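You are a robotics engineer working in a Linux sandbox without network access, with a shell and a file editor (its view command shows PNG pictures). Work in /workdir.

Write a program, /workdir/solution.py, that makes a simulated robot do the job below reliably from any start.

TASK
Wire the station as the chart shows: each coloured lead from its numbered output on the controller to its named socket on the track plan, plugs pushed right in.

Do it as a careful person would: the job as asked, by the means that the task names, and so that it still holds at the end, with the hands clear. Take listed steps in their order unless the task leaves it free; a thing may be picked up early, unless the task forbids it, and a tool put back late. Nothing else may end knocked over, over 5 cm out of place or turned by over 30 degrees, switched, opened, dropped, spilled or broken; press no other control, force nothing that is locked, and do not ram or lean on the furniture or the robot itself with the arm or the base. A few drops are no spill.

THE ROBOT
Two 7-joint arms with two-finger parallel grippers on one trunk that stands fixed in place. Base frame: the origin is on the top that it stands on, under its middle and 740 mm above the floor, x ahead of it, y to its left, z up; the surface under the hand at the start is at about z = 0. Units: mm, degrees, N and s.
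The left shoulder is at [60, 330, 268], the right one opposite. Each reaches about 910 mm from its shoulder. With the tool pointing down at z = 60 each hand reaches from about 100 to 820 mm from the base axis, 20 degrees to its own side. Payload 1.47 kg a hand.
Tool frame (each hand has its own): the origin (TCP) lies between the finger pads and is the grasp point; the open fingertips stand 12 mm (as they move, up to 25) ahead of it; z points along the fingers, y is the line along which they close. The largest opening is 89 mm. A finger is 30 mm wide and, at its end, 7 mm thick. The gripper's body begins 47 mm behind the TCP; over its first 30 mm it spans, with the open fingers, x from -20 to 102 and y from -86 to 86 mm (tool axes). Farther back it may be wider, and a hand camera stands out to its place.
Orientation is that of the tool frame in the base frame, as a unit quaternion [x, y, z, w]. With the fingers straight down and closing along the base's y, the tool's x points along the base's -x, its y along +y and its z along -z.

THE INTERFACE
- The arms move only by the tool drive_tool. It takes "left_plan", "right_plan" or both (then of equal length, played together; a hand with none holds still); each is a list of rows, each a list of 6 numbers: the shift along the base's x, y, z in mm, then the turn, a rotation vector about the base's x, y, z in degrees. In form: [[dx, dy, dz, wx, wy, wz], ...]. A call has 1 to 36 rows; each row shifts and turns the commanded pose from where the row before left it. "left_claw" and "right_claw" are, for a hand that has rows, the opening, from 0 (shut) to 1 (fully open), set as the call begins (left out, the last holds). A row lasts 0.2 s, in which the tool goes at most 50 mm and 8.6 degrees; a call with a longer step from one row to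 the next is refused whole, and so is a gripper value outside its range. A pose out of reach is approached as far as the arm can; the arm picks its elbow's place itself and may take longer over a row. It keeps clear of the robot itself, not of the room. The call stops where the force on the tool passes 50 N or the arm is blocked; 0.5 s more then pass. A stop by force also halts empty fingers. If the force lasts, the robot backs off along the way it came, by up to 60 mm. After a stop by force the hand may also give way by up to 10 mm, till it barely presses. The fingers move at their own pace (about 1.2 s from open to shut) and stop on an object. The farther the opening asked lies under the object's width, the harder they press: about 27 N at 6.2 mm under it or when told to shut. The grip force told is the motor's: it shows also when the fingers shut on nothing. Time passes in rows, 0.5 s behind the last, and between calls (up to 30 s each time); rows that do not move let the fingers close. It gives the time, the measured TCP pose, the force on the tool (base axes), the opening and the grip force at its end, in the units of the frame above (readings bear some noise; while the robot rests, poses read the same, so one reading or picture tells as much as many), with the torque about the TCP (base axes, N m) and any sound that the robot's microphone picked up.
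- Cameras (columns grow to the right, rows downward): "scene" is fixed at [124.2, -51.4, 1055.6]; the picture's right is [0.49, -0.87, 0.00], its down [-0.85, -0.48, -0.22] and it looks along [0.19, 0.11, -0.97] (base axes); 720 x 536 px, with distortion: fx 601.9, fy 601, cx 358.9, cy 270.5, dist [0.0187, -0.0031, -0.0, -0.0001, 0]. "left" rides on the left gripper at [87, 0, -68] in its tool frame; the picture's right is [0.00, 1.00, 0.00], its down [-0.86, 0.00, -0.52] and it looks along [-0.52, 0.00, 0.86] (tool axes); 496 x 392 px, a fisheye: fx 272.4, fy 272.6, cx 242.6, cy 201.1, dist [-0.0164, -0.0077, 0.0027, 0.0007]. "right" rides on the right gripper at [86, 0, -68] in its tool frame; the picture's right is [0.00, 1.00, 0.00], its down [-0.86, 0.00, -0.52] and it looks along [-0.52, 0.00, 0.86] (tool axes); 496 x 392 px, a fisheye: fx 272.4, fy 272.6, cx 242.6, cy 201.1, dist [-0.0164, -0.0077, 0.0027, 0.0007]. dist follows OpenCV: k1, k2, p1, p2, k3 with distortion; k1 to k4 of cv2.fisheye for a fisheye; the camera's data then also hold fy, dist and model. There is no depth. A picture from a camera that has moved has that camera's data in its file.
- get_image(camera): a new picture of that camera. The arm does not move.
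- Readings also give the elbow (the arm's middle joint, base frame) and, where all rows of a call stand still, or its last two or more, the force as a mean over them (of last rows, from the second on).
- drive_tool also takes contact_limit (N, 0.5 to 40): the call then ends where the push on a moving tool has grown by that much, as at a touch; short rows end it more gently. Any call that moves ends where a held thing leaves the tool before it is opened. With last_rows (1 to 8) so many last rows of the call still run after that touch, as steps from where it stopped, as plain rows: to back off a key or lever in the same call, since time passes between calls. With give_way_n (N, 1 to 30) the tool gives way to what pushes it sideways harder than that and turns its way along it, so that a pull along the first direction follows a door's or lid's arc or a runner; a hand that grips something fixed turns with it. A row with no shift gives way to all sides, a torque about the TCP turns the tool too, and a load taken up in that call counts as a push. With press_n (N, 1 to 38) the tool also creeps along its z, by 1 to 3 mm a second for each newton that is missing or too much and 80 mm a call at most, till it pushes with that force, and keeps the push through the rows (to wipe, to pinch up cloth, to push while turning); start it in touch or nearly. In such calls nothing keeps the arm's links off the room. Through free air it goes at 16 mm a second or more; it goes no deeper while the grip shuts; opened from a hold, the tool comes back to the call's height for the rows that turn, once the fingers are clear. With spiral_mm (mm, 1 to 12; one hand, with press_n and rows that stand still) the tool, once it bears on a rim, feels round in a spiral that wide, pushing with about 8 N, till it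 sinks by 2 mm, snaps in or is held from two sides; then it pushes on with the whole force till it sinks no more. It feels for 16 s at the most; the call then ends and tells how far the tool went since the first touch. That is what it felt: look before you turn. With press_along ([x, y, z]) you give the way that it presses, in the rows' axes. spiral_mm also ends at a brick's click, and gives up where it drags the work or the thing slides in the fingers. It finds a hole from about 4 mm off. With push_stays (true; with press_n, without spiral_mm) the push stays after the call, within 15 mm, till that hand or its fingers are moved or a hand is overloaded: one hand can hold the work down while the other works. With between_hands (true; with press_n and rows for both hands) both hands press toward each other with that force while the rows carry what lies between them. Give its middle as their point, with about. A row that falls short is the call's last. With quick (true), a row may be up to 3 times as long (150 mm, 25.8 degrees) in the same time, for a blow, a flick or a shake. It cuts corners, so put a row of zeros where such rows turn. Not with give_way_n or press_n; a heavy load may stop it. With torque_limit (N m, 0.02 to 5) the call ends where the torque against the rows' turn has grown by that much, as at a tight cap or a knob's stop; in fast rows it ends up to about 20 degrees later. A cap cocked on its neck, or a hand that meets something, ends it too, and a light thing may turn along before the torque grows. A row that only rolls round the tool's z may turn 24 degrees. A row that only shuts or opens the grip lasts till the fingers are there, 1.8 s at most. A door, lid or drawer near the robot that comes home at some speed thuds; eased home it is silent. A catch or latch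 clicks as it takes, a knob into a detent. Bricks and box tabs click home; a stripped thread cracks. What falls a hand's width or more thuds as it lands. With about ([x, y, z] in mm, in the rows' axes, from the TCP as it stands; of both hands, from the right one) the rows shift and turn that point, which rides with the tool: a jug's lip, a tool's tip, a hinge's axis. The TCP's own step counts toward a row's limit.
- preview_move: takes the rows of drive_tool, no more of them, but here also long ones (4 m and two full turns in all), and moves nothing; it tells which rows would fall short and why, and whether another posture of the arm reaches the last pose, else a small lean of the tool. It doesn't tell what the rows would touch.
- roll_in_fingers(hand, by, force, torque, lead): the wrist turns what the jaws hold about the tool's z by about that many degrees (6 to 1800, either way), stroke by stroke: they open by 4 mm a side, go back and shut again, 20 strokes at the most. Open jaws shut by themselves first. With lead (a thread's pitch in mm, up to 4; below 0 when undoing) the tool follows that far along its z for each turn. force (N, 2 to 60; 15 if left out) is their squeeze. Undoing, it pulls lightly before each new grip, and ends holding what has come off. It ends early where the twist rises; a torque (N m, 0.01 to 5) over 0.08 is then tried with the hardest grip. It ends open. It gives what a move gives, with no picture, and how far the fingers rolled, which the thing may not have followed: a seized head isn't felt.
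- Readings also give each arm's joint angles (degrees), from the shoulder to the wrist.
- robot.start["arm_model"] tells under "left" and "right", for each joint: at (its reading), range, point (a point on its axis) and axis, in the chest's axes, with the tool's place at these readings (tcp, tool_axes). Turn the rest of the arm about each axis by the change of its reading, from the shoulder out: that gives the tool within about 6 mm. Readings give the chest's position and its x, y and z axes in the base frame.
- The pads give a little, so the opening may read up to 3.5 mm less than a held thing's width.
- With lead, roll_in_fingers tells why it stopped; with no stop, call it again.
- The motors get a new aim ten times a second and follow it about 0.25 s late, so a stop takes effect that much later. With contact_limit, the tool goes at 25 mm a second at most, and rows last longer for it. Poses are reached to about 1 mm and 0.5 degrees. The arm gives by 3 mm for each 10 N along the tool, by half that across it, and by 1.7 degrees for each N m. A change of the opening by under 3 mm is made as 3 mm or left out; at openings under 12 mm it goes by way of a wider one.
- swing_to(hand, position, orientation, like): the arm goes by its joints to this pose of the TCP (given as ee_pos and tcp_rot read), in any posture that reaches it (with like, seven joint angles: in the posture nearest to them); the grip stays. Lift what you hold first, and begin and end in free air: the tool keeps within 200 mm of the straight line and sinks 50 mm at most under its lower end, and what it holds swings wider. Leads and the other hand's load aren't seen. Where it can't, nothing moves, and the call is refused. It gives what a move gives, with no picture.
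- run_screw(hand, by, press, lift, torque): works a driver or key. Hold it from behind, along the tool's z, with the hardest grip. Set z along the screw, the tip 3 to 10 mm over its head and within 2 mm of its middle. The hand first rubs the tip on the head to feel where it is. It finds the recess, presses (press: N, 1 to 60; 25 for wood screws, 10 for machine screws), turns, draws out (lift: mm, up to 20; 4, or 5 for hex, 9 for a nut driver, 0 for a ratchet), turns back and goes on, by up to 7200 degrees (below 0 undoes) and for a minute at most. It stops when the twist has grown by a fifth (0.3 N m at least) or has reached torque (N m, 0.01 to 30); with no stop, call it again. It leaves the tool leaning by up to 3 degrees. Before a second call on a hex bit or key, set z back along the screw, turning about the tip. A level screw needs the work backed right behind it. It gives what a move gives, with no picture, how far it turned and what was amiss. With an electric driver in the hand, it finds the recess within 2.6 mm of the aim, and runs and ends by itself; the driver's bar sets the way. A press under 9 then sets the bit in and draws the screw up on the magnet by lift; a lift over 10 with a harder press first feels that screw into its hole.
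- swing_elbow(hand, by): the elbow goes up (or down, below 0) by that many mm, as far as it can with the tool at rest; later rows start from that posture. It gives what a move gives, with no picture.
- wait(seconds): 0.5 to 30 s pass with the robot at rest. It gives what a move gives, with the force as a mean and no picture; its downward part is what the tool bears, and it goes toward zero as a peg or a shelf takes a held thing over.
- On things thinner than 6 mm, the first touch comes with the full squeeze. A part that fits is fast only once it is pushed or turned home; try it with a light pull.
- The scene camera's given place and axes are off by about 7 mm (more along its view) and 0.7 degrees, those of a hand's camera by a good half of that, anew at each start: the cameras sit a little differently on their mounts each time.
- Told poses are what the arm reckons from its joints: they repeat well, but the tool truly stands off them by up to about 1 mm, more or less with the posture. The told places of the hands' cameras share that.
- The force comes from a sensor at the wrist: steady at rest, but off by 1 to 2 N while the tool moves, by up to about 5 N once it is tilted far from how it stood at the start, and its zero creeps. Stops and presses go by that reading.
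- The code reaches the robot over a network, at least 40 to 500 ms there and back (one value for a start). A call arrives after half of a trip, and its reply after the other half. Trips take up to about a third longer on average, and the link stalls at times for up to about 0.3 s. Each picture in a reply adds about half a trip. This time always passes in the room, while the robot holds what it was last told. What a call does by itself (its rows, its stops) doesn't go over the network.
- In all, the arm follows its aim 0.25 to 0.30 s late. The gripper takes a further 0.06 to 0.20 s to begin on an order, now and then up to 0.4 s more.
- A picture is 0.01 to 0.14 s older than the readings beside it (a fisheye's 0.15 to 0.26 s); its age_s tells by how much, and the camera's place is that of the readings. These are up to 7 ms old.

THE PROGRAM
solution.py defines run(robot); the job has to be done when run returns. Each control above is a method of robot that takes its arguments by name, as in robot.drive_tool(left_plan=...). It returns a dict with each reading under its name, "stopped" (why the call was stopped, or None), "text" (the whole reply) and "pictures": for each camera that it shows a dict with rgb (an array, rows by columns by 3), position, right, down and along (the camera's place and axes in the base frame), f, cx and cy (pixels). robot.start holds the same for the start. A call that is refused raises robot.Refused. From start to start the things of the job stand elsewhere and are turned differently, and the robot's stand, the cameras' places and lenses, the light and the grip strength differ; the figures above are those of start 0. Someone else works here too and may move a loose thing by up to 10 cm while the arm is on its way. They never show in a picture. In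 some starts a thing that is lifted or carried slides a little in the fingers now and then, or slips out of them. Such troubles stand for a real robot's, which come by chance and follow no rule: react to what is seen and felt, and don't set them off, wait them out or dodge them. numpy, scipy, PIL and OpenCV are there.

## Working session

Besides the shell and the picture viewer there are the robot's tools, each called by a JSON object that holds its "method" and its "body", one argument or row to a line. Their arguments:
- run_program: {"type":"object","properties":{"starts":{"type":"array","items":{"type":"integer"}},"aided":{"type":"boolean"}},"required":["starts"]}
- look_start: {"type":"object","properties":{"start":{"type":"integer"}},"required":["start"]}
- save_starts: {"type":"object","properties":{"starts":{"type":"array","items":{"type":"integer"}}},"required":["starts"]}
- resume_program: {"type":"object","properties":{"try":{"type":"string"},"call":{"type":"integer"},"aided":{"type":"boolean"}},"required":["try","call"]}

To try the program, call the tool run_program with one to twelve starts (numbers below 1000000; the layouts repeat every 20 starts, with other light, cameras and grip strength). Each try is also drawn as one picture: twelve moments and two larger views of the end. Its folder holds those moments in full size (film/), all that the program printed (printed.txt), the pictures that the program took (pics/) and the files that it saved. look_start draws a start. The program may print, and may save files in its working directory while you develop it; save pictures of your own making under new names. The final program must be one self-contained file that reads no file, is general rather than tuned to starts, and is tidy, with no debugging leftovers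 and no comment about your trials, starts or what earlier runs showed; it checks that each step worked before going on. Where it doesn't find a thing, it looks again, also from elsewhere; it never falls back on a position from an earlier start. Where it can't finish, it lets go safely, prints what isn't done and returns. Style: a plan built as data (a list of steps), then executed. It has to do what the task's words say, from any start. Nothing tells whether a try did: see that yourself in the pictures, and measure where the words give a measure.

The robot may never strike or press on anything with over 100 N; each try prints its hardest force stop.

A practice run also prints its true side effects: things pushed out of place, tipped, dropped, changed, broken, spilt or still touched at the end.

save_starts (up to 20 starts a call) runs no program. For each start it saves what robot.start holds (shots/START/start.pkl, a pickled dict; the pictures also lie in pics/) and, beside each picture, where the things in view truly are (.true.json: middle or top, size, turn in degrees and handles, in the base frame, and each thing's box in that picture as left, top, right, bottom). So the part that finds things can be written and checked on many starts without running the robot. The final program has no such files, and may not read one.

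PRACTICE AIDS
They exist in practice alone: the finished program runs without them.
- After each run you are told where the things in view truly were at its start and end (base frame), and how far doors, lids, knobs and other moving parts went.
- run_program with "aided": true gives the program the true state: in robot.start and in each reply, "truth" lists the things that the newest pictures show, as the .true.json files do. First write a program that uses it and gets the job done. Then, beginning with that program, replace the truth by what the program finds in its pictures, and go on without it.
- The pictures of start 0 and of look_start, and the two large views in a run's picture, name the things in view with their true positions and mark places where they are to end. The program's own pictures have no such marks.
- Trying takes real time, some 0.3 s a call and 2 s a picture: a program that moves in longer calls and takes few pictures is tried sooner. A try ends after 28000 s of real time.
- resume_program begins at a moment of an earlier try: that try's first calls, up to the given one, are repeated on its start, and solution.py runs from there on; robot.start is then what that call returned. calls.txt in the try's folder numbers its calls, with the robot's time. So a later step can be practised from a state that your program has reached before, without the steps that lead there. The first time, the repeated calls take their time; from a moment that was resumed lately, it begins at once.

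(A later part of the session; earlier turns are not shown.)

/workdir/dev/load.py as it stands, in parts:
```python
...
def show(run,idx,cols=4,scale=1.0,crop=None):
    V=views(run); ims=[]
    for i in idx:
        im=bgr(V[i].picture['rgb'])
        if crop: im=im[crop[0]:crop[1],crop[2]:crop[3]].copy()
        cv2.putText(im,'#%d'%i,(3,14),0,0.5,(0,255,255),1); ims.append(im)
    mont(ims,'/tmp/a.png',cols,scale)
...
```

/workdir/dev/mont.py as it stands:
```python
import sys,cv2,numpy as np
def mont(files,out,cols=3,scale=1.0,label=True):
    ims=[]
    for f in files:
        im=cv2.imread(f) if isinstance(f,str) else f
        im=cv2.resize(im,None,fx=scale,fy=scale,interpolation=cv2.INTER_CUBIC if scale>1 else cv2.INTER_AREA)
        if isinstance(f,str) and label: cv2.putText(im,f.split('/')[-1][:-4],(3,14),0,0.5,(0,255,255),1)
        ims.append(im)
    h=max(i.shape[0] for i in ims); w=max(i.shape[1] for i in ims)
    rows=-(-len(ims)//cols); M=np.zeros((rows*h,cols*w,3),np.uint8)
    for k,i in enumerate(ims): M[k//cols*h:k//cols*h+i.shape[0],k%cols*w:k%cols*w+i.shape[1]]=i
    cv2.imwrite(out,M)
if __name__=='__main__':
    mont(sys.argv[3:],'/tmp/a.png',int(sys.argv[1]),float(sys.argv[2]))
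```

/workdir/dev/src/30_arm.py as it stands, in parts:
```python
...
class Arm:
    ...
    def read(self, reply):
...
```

```bash
cd /workdir/dev; grep -n -A42 "== red MAIN" ../runs/011_start17/trace.txt | cut -c1-260; echo; grep -v swing ../runs/012_start0/trace.txt | cut -c1-220 | head -80
```

```text
55:== red MAIN
56-   .40 t65 r swing at 367.1 -81.4 142.0 J [44, -2, -12, 133, 15, 57, -129] off 2.4 
57-   .41 t66 r n=1  at 366.1 -82.0 141.8 err -0.1 0.1 -0.0/0.1 F -0.1 -0.1 -0.2 op 88.9 J [44, -2, -12, 134, 15, 57, -129] 
58-   .42 r look #10
59-   .43 t69 r swing at 371.6 -200.8 141.7 J [29, -10, -12, 142, 10, 59, -141] off 0.4 
60-   .44 t71 r n=1  at 371.7 -202.4 141.8 err 0.2 -0.4 -0.0/0.1 F -0.1 -0.1 -0.2 op 88.9 J [29, -10, -12, 142, 9, 59, -141] 
61-   .45 r look #11
62-  plug? red 2 [  -4.5 -221.6   17.7] yaw -0.2 pitch 0.8  1.00 0.88
63-  plug? red 2 [  -4.5 -188.6   17.8] yaw -0.7 pitch 1.2  1.00 0.86
64-r 0.08 s35 k0 | l 0.11 s35 k0 | l 0.23 s42 k0 | r 0.40 s42 k0
65-   .46 t74 r swing at 314.8 -113.0 216.6 J [37, -4, -6, 122, 12, 88, -155] off 2.3 
66-   .47 t76 r swing at 302.4 -73.3 155.2 J [4, 23, 30, 110, 16, 95, -151] off 0.9 
67-   .48 t78 r n=2  at 302.4 -73.9 94.8 err 0.3 -0.0 -0.0/0.1 F -0.2 -0.1 -0.4 op 45.5 J [5, 30, 28, 112, 13, 88, -152] 
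68-   .49 r look #12
69-  close look [-1.  -0.5  0. ] 0.1 0.83
70-   .50 t80 r n=1  at 301.2 -74.9 84.6 err 0.1 -0.5 -0.2/0.1 F -0.1 -0.1 -0.3 op 21.6 J [5, 31, 28, 113, 13, 86, -152] 
71-   .51 t81 r n=2  at 300.9 -74.7 54.3 err -0.2 -0.3 0.5/0.1 F -0.4 -0.3 -0.3 op 21.6 J [6, 35, 27, 113, 12, 83, -153] 
72-   .52 t84 r n=7 {'contact_limit': 4} at 301.4 -75.0 41.4 err 0.3 -0.6 1.6/0.1 F -0.4 -0.5 0.7 op 21.3 J [6, 37, 27, 113, 11, 81, -153] stopped in row 7 (right hand): the force on the tool changed by as much as was asked; the 
73-  down to [ 0.3 -0.6  1.6] stopped
74-   .53 t85 r n=1  at 301.4 -75.0 41.4 err 0.0 0.0 0.0/0.1 F -0.3 0.0 -0.3 op 12.0 J [6, 37, 27, 113, 11, 81, -153] 
75-  carry yaw 3 cost 0.00
76-   .54 t91 r n=20  at 368.7 118.2 155.0 err -0.2 0.2 0.0/0.3 F -0.2 -0.1 -0.3 op 12.0 J [33, 13, 32, 122, -58, 45, -76] 
77-   .55 r look #13
78-   .56 t93 r n=4  at 368.8 118.8 95.7 err -0.1 0.8 -0.2/0.3 F -0.3 0.3 -0.2 op 12.0 J [36, 21, 29, 122, -69, 43, -66] 
79-   .57 r look #14
80-   .58 t95 r n=3 {'contact_limit': 10} at 368.8 118.2 83.8 err -0.1 0.2 -0.1/0.3 F -0.1 0.2 -0.3 op 12.0 J [36, 22, 29, 122, -71, 43, -64] 
81-   .59 t99 r n=15 {'contact_limit': 22} at 369.2 118.3 72.5 err 0.3 0.3 11.6/0.3 F -0.1 -0.6 0.6 op 12.0 J [37, 24, 28, 121, -73, 43, -62] stopped in row 15 (right hand): the force on the tool changed by as much as was asked; the
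82-      text: right joints allow a turn about the tool's z of: [240.0, -110.0] heard: snap stopped in row 15 (right hand): the force on the tool changed by as much as was asked; the commanded pose now lies on the row's line, as far along as the tool got
83-  hop (0, 0) short 1.6 [0.3 0.3] SNAP
84-   .60 t102 r n=1  at 369.0 118.4 72.5 err -0.2 0.1 0.0/0.2 F -0.1 0.1 -0.2 op 23.1 J [37, 24, 28, 121, -73, 43, -62] 
85-   .61 t103 r n=1  at 366.0 118.9 75.6 err -0.9 0.7 -0.2/0.2 F -0.1 0.3 0.0 op 23.1 J [37, 24, 28, 122, -72, 43, -62] 
86-   .62 t105 r n=4 {'contact_limit': 6} at 345.4 117.6 104.8 err -0.8 0.3 -0.4/0.3 F -0.1 0.1 0.0 op 23.1 J [37, 18, 31, 124, -66, 45, -66] 
87-   .63 r look #15
88-   .64 t109 r n=6 {'contact_limit': 6} at 345.6 118.2 154.8 err -0.6 0.9 -0.2/0.3 F -0.2 0.0 -0.1 op 23.1 J [35, 12, 33, 123, -58, 46, -74] 
89-== red output 3
90-   .65 t111 r swing at 373.6 -49.0 141.5 J [8, 7, 31, 123, 6, 63, -147] off 2.6 
91-   .66 t112 r n=1  at 373.5 -48.7 141.5 err 0.1 -0.1 -0.3/0.2 F -0.2 -0.2 -0.1 op 23.1 J [8, 7, 31, 123, 6, 63, -147] 
92-   .67 r look #16
93-   .68 t114 r swing at 371.0 -202.3 141.9 J [-3, -11, 19, 142, 16, 60, -147] off 1.0 
94-   .69 t115 r n=1  at 371.2 -202.0 141.9 err -0.0 0.0 0.1/0.2 F 0.0 0.0 -0.2 op 23.1 J [-3, -11, 19, 142, 16, 61, -147] 
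95-   .70 r look #17
96-  plug? red 2 [  -5.3 -208.    17.6] yaw 47.5 pitch 5.6  0.99 0.83
97-l 0.07 s42 k0 | r 0.26 s42 k0 | l 0.34 s35 k0 | r 0.40 s35 k0

   .1 t129 l n=1  at 236.1 -11.8 93.3 err -0.1 -0.1 0.5/0.4 F -0.1 0.1 -0.3 op 12.0 J [85, 14, -4, 128, -36, 69, -34] 
   .2 t131 l n=12 {'contact_limit': 3} at 236.1 -11.3 90.2 err -0.1 0.4 9.4/0.3 F 0.2 0.2 0.2 op 12.0 J [85, 14, -4, 128, -36, 68, -33] stopped in row 5 (left hand): the force on the tool changed by as much as was asked;
  lim 3 hop (0, 0) short 10.4 [-0.1 -0. ] [0.2 0.4] [0.3 0. ] 0.2 
   .3 t132 l n=1  at 235.9 -11.3 94.2 err -0.2 0.0 0.4/0.2 F 0.1 0.1 -0.2 op 12.0 J [84, 14, -4, 127, -36, 69, -34] 
   .4 t133 l n=1  at 237.0 -10.9 92.9 err 0.1 0.1 0.1/0.2 F 0.1 0.1 -0.1 op 12.0 J [84, 14, -4, 128, -36, 69, -34] 
   .5 t135 l n=12 {'contact_limit': 3} at 236.4 -11.9 90.3 err -0.5 -0.9 9.5/0.2 F -0.2 0.1 0.2 op 12.0 J [84, 15, -4, 127, -36, 69, -34] stopped in row 5 (left hand): the force on the tool changed by as much as was aske
  lim 3 hop (1, 0) short 10.5 [1.1 0. ] [ 0.  -0.3] [-0.1  0.2] 0.2 
   .6 t136 l n=1  at 237.8 -10.8 94.0 err 1.4 1.1 0.2/0.2 F 0.0 0.2 -0.1 op 12.0 J [84, 14, -4, 128, -36, 69, -34] 
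   .7 t137 l n=1  at 238.4 -9.4 92.7 err 0.7 0.9 -0.1/0.3 F 0.2 0.5 -0.3 op 12.0 J [84, 14, -4, 128, -36, 69, -34] 
   .8 t138 l n=2  at 237.3 -11.0 92.5 err 0.4 0.3 -0.4/0.3 F 0.1 0.1 -0.2 op 12.0 J [84, 14, -3, 128, -36, 69, -34] 
   .9 t140 l n=13 {'contact_limit': 3} at 237.6 -10.1 89.9 err -0.1 0.2 9.1/0.3 F 0.1 -0.2 -0.1 op 12.0 J [84, 14, -3, 128, -36, 68, -33] stopped in row 6 (left hand): the force on the tool changed by as much as was aske
  lim 3 hop (2, 0) short 10.1 [ 1.3 -0.2] [2.1 0.2] [-0.1 -0.2] -0.1 
   .10 t141 l n=1  at 238.1 -9.9 93.8 err 0.5 0.2 0.0/0.4 F 0.1 0.1 -0.2 op 12.0 J [84, 14, -3, 128, -36, 69, -34] 
   .11 t142 l n=1  at 238.8 -9.4 92.7 err 0.4 0.3 -0.1/0.3 F 0.0 0.1 -0.2 op 12.0 J [84, 14, -3, 128, -36, 69, -34] 
   .12 t143 l n=12 {'contact_limit': 3} at 238.5 -9.6 90.2 err 0.1 0.1 9.4/0.3 F 0.0 0.1 0.4 op 12.0 J [84, 14, -3, 128, -36, 69, -34] stopped in row 5 (left hand): the force on the tool changed by as much as was asked; 
  lim 3 hop (3, 0) short 10.4 [ 3.5 -0.1] [ 3.1 -0. ] [0.1 0.1] 0.4 
   .13 t144 l n=1  at 238.8 -9.5 93.8 err 0.3 0.1 0.0/0.6 F 0.1 0.0 -0.2 op 12.0 J [84, 14, -3, 128, -36, 69, -33] 
   .14 t145 l n=1  at 239.0 -9.4 92.5 err -0.1 -0.4 -0.3/0.5 F 0.1 0.0 -0.1 op 12.0 J [84, 14, -3, 128, -36, 69, -33] 
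   .15 t147 l n=12 {'contact_limit': 3} at 239.9 -8.9 90.3 err 0.8 0.1 9.5/0.5 F 0.1 0.2 0.6 op 12.0 J [84, 14, -3, 128, -36, 69, -33] stopped in row 5 (left hand): the force on the tool changed by as much as was asked; 
  lim 3 hop (4, 0) short 10.5 [ 3.6 -0.2] [ 4.6 -0.5] [0.2 0.1] 0.6 
   .16 t148 l n=1  at 239.7 -9.1 93.6 err -0.2 -0.2 -0.2/0.3 F 0.1 0.1 -0.3 op 12.0 J [84, 14, -3, 128, -36, 69, -34] 
   .17 t149 l n=2  at 235.2 -12.7 92.3 err -0.3 -0.3 -0.5/0.3 F 0.1 0.1 0.0 op 12.0 J [84, 15, -3, 127, -36, 69, -34] 
   .18 t150 l n=2  at 235.5 -12.5 93.2 err -0.2 -0.4 -0.1/0.3 F 0.2 0.0 -0.2 op 12.0 J [84, 14, -3, 127, -36, 70, -34] 
   .19 t152 l n=13 {'contact_limit': 3} at 236.1 -12.2 89.4 err 0.6 0.2 8.6/0.3 F 0.7 0.5 0.8 op 12.0 J [84, 15, -3, 127, -36, 69, -34] stopped in row 7 (left hand): the force on the tool changed by as much as was asked;
  lim 3 hop (-1, 0) short 9.6 [-1.1 -0.1] [-0.4 -0.3] [ 0.9 -0.1] 0.8 
   .20 t153 l n=1  at 235.2 -12.4 93.7 err -0.9 -0.2 -0.1/0.3 F 0.1 -0.1 -0.2 op 12.0 J [84, 14, -3, 128, -36, 69, -34] 
   .21 t154 l n=1  at 233.7 -13.4 92.6 err -1.0 -0.3 -0.2/0.2 F 0.2 0.0 -0.2 op 12.0 J [84, 14, -3, 127, -36, 69, -33] 
   .22 t156 l n=2  at 234.6 -12.6 93.6 err -1.2 0.1 0.6/0.2 F 0.2 0.0 -0.1 op 12.0 J [84, 14, -3, 127, -36, 69, -34] 
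   .23 t157 l n=13 {'contact_limit': 3} at 235.2 -12.4 90.3 err 0.5 0.7 9.5/0.2 F 0.2 0.2 0.1 op 12.0 J [84, 15, -3, 128, -36, 69, -33] stopped in row 6 (left hand): the force on the tool changed by as much as was asked;
  lim 3 hop (-2, 0) short 10.5 [-1.8  0.4] [-1.2  0.2] [0.3 0. ] 0.1 
   .24 t158 l n=1  at 234.2 -13.4 93.6 err -1.0 -1.0 -0.2/0.2 F 0.2 0.0 -0.3 op 12.0 J [84, 14, -2, 127, -36, 69, -33] 
   .25 t159 l n=1  at 233.3 -13.5 93.2 err -0.7 0.2 0.4/0.2 F 0.2 0.1 -0.3 op 12.0 J [84, 14, -2, 127, -36, 69, -33] 
   .26 t160 l n=2  at 233.8 -14.5 92.5 err -0.9 -0.5 0.1/0.2 F 0.2 0.0 -0.1 op 12.0 J [84, 15, -2, 127, -36, 69, -33] 
   .27 t162 l n=12 {'contact_limit': 3} at 234.0 -14.4 89.9 err -0.0 -0.7 9.1/0.2 F 0.3 0.3 0.6 op 12.0 J [84, 15, -2, 127, -36, 69, -33] stopped in row 5 (left hand): the force on the tool changed by as much as was aske
  lim 3 hop (-3, 0) short 10.1 [-3.7 -0.4] [-3.4 -0.5] [0.4 0. ] 0.6 
   .28 t163 l n=1  at 233.9 -14.7 93.8 err -0.1 -0.3 0.0/0.3 F 0.0 0.1 0.0 op 12.0 J [84, 15, -2, 127, -35, 70, -34] 
   .29 t164 l n=1  at 232.6 -14.1 92.7 err -0.7 0.3 -0.1/0.3 F 0.1 0.0 -0.1 op 12.0 J [84, 15, -2, 127, -35, 70, -34] 
   .30 t165 l n=2  at 234.0 -14.7 92.7 err 0.1 0.0 -0.2/0.3 F 0.1 0.1 -0.1 op 12.0 J [84, 15, -2, 127, -36, 70, -34] 
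   .31 t167 l n=12 {'contact_limit': 3} at 234.0 -14.5 89.8 err 0.7 -0.1 9.0/0.3 F 0.3 0.1 0.4 op 12.0 J [84, 15, -2, 127, -36, 70, -34] stopped in row 6 (left hand): the force on the tool changed by as much as was asked
  lim 3 hop (-4, 0) short 10.0 [-3.7 -0.7] [-3.5 -0.6] [ 0.3 -0.1] 0.4 
   .32 t168 l n=1  at 233.2 -14.7 93.7 err -0.8 -0.2 -0.1/0.2 F 0.1 0.1 -0.2 op 12.0 J [84, 14, -2, 127, -36, 70, -33] 
   .33 t169 l n=1  at 234.9 -10.9 92.6 err -0.6 0.1 -0.2/0.2 F 0.1 0.0 -0.1 op 12.0 J [84, 14, -2, 128, -36, 69, -33] 
   .34 t170 l n=2  at 235.8 -10.8 92.5 err -0.3 0.2 -0.5/0.2 F 0.2 0.0 -0.1 op 12.0 J [83, 14, -2, 128, -36, 69, -33] 
   .35 t172 l n=13 {'contact_limit': 3} at 235.5 -11.9 90.2 err -0.0 -0.9 9.4/0.3 F 0.4 -0.9 0.2 op 12.0 J [83, 14, -2, 128, -36, 69, -33] stopped in row 6 (left hand): the force on the tool changed by as much as was ask
  lim 3 hop (0, 1) short 10.4 [0.3 0.9] [-0.6  0.3] [-0.3 -0.9] 0.2 
   .36 t173 l n=1  at 235.6 -11.3 94.3 err 0.1 0.6 0.5/0.2 F 0.2 0.2 -0.2 op 12.0 J [83, 14, -2, 128, -36, 69, -34] 
   .37 t174 l n=1  at 234.7 -9.8 93.3 err -0.1 0.4 0.5/0.3 F 0.0 0.0 -0.1 op 12.0 J [83, 14, -2, 128, -36, 69, -33] 
   .38 t175 l n=2  at 234.9 -9.6 93.0 err -0.1 1.1 0.7/0.2 F 0.1 0.1 -0.1 op 12.0 J [83, 14, -2, 128, -36, 69, -33] 
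   .39 t177 l n=12 {'contact_limit': 3} at 235.2 -11.6 89.4 err 0.4 -1.4 8.6/0.4 F 0.3 -2.5 1.3 op 12.0 J [83, 14, -2, 128, -36, 68, -33] stopped in row 6 (left hand): the force on the tool changed by as much as was aske
  lim 3 hop (0, 2) short 9.6 [0.5 2.4] [-0.7  0.8] [-1.5 -2. ] 1.3 
   .40 t178 l n=1  at 235.1 -8.9 93.4 err -0.1 2.7 -0.4/0.9 F 0.1 0.1 -0.4 op 12.0 J [83, 14, -2, 127, -35, 70, -34] 
   .41 t179 l n=1  at 234.0 -7.6 92.5 err -0.2 1.9 -0.3/0.7 F 0.2 0.0 -0.1 op 12.0 J [83, 14, -2, 128, -35, 70, -34] 
   .42 t180 l n=2  at 234.4 -10.1 92.2 err 0.1 1.3 -0.9/0.8 F 0.0 0.0 -0.1 op 12.0 J [83, 14, -2, 127, -35, 70, -34] 
   .43 t182 l n=13 {'contact_limit': 3} at 233.9 -9.5 90.1 err -0.3 0.0 9.3/0.8 F 0.1 -0.2 0.9 op 12.0 J [83, 15, -2, 127, -35, 70, -34] stopped in row 7 (left hand): the force on the tool changed by as much as was asked
  lim 3 hop (0, 3) short 10.3 [-0.2  2.4] [-0.2  3.2] [-0.1 -0.2] 0.9 
   .44 t183 l n=1  at 233.9 -9.3 93.4 err 0.0 0.2 -0.4/0.4 F 0.1 0.1 -0.2 op 12.0 J [83, 14, -2, 128, -36, 69, -33] 
   .45 t184 l n=1  at 237.0 -12.1 92.0 err 0.1 0.3 -0.8/0.3 F 0.1 0.2 -0.1 op 12.0 J [83, 14, -2, 128, -36, 69, -33] 
   .46 t186 l n=2  at 237.2 -11.8 93.9 err 0.4 1.0 0.3/0.3 F 0.1 0.2 -0.2 op 12.0 J [83, 14, -2, 128, -36, 69, -34] 
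   .47 t188 l n=13 {'contact_limit': 3} at 236.7 -12.7 89.4 err -0.2 -0.3 8.6/0.3 F -0.5 0.2 0.3 op 12.0 J [83, 15, -2, 128, -36, 69, -33] stopped in row 7 (left hand): the force on the tool changed by as much as was ask
  lim 3 hop (0, -1) short 9.6 [ 0.7 -0.8] [-0.3 -1.1] [-0.2  0.5] 0.3 
   .48 t189 l n=1  at 237.3 -12.6 93.6 err 0.6 0.1 -0.2/0.3 F 0.2 -0.1 -0.1 op 12.0 J [83, 14, -2, 127, -36, 70, -34] 
   .49 t190 l n=1  at 237.7 -13.9 93.5 err 0.1 -0.7 0.7/0.3 F 0.2 0.0 -0.1 op 12.0 J [82, 15, -2, 127, -36, 70, -34] 
   .50 t191 l n=2  at 238.2 -12.1 92.3 err 0.8 0.3 0.2/0.3 F 0.2 -0.2 -0.3 op 12.0 J [82, 14, -2, 127, -36, 69, -34] 
   .51 t192 l n=12 {'contact_limit': 3} at 237.7 -12.3 89.8 err 0.1 0.9 9.0/0.3 F -0.2 -0.2 0.3 op 12.0 J [82, 15, -2, 127, -36, 69, -34] stopped in row 6 (left hand): the force on the tool changed by as much as was aske
  lim 3 hop (0, -2) short 10.0 [ 1.2 -1.7] [ 0.7 -1.5] [-0.3 -0. ] 0.3 
   .52 t194 l n=1  at 238.0 -12.0 94.1 err 0.3 0.3 0.3/0.6 F 0.2 0.1 -0.2 op 12.0 J [82, 14, -2, 127, -36, 69, -33] 
   .53 t194 l n=1  at 238.1 -15.0 93.3 err -0.1 -1.1 0.5/0.6 F 0.1 0.1 -0.2 op 12.0 J [82, 15, -2, 127, -36, 70, -33] 
   .54 t196 l n=2  at 238.5 -13.1 92.7 err 0.1 -0.3 0.4/0.6 F 0.2 0.0 -0.3 op 12.0 J [82, 14, -2, 127, -36, 69, -33] 
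   .55 t197 l n=12 {'contact_limit': 3} at 238.2 -13.7 90.2 err -0.0 0.2 9.4/0.4 F 0.1 0.0 0.6 op 12.0 J [82, 15, -2, 127, -36, 69, -33] stopped in row 5 (left hand): the force on the tool changed by as much as was asked
  lim 3 hop (0, -3) short 10.4 [ 0.7 -2.6] [ 0.1 -2.8] [ 0.1 -0.1] 0.6 
   .56 t198 l n=1  at 238.2 -13.6 93.5 err 0.0 0.1 -0.3/0.5 F 0.0 0.3 -0.3 op 12.0 J [82, 15, -1, 127, -36, 70, -34] 
   .57 l look #0
   .58 t200 l n=1  at 236.6 -10.9 92.5 err 0.4 0.8 -0.3/0.5 F 0.2 0.1 -0.1 op 12.0 J [82, 14, -1, 127, -36, 70, -34] 
   .59 t201 l n=2  at 236.4 -12.6 92.7 err 0.6 -0.1 -0.4/0.5 F 0.4 0.0 -0.1 op 12.0 J [82, 15, -1, 127, -36, 70, -33] 
   .60 t204 l n=13 {'contact_limit': 7} at 235.5 -12.3 87.8 err -0.7 -0.6 7.0/0.5 F -0.2 0.0 1.7 op 12.0 J [82, 15, -1, 127, -36, 69, -33] stopped in row 10 (left hand): the force on the tool changed by as much as was as
  lim 7 hop (0, 0) short 8.0 [-0.5 -0.8] [-0.9  0. ] [-0.1  0.1] 1.7 
   .61 t205 l n=2  at 236.7 -11.1 93.0 err 1.2 1.2 -0.8/0.2 F 0.1 0.0 -0.2 op 12.0 J [82, 14, -1, 128, -36, 69, -33] 
   .62 t206 l n=1  at 237.0 -9.9 93.1 err 0.1 1.1 0.3/0.3 F 0.2 0.0 -0.2 op 12.0 J [82, 14, -1, 128, -36, 69, -33] 
   .63 t207 l n=2  at 237.4 -10.8 91.9 err 0.5 1.3 -0.6/0.3 F 0.2 -0.1 -0.2 op 12.0 J [82, 14, -1, 128, -36, 69, -33] 
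   .64 t209 l n=12 {'contact_limit': 7} at 236.3 -11.5 89.8 err -0.6 -0.5 9.0/0.2 F -1.8 -0.1 1.1 op 12.0 J [82, 14, -1, 128, -36, 69, -33] stopped in row 7 (left hand): the force on the tool changed by as much as was as
```

```bash
cd /workdir/dev; python3 - <<'EOF'
from load import *
run='011_start17'
lines=open(f'/workdir/runs/{run}/trace.txt').read().split('\n')
idx=[int(lines[i+2].split('#')[1]) for i,l in enumerate(lines) if l.startswith('  carry yaw') and 'look #' in lines[i+2] and 'look #' in lines[i+4]]
print(idx)
show(run,idx[:15],5,1.9,(90,270,180,310))
EOF
```

```text
[13, 19, 25, 31, 37, 43, 49, 61, 67, 73, 79, 85, 94, 100, 106, 114, 122, 128, 142]
```

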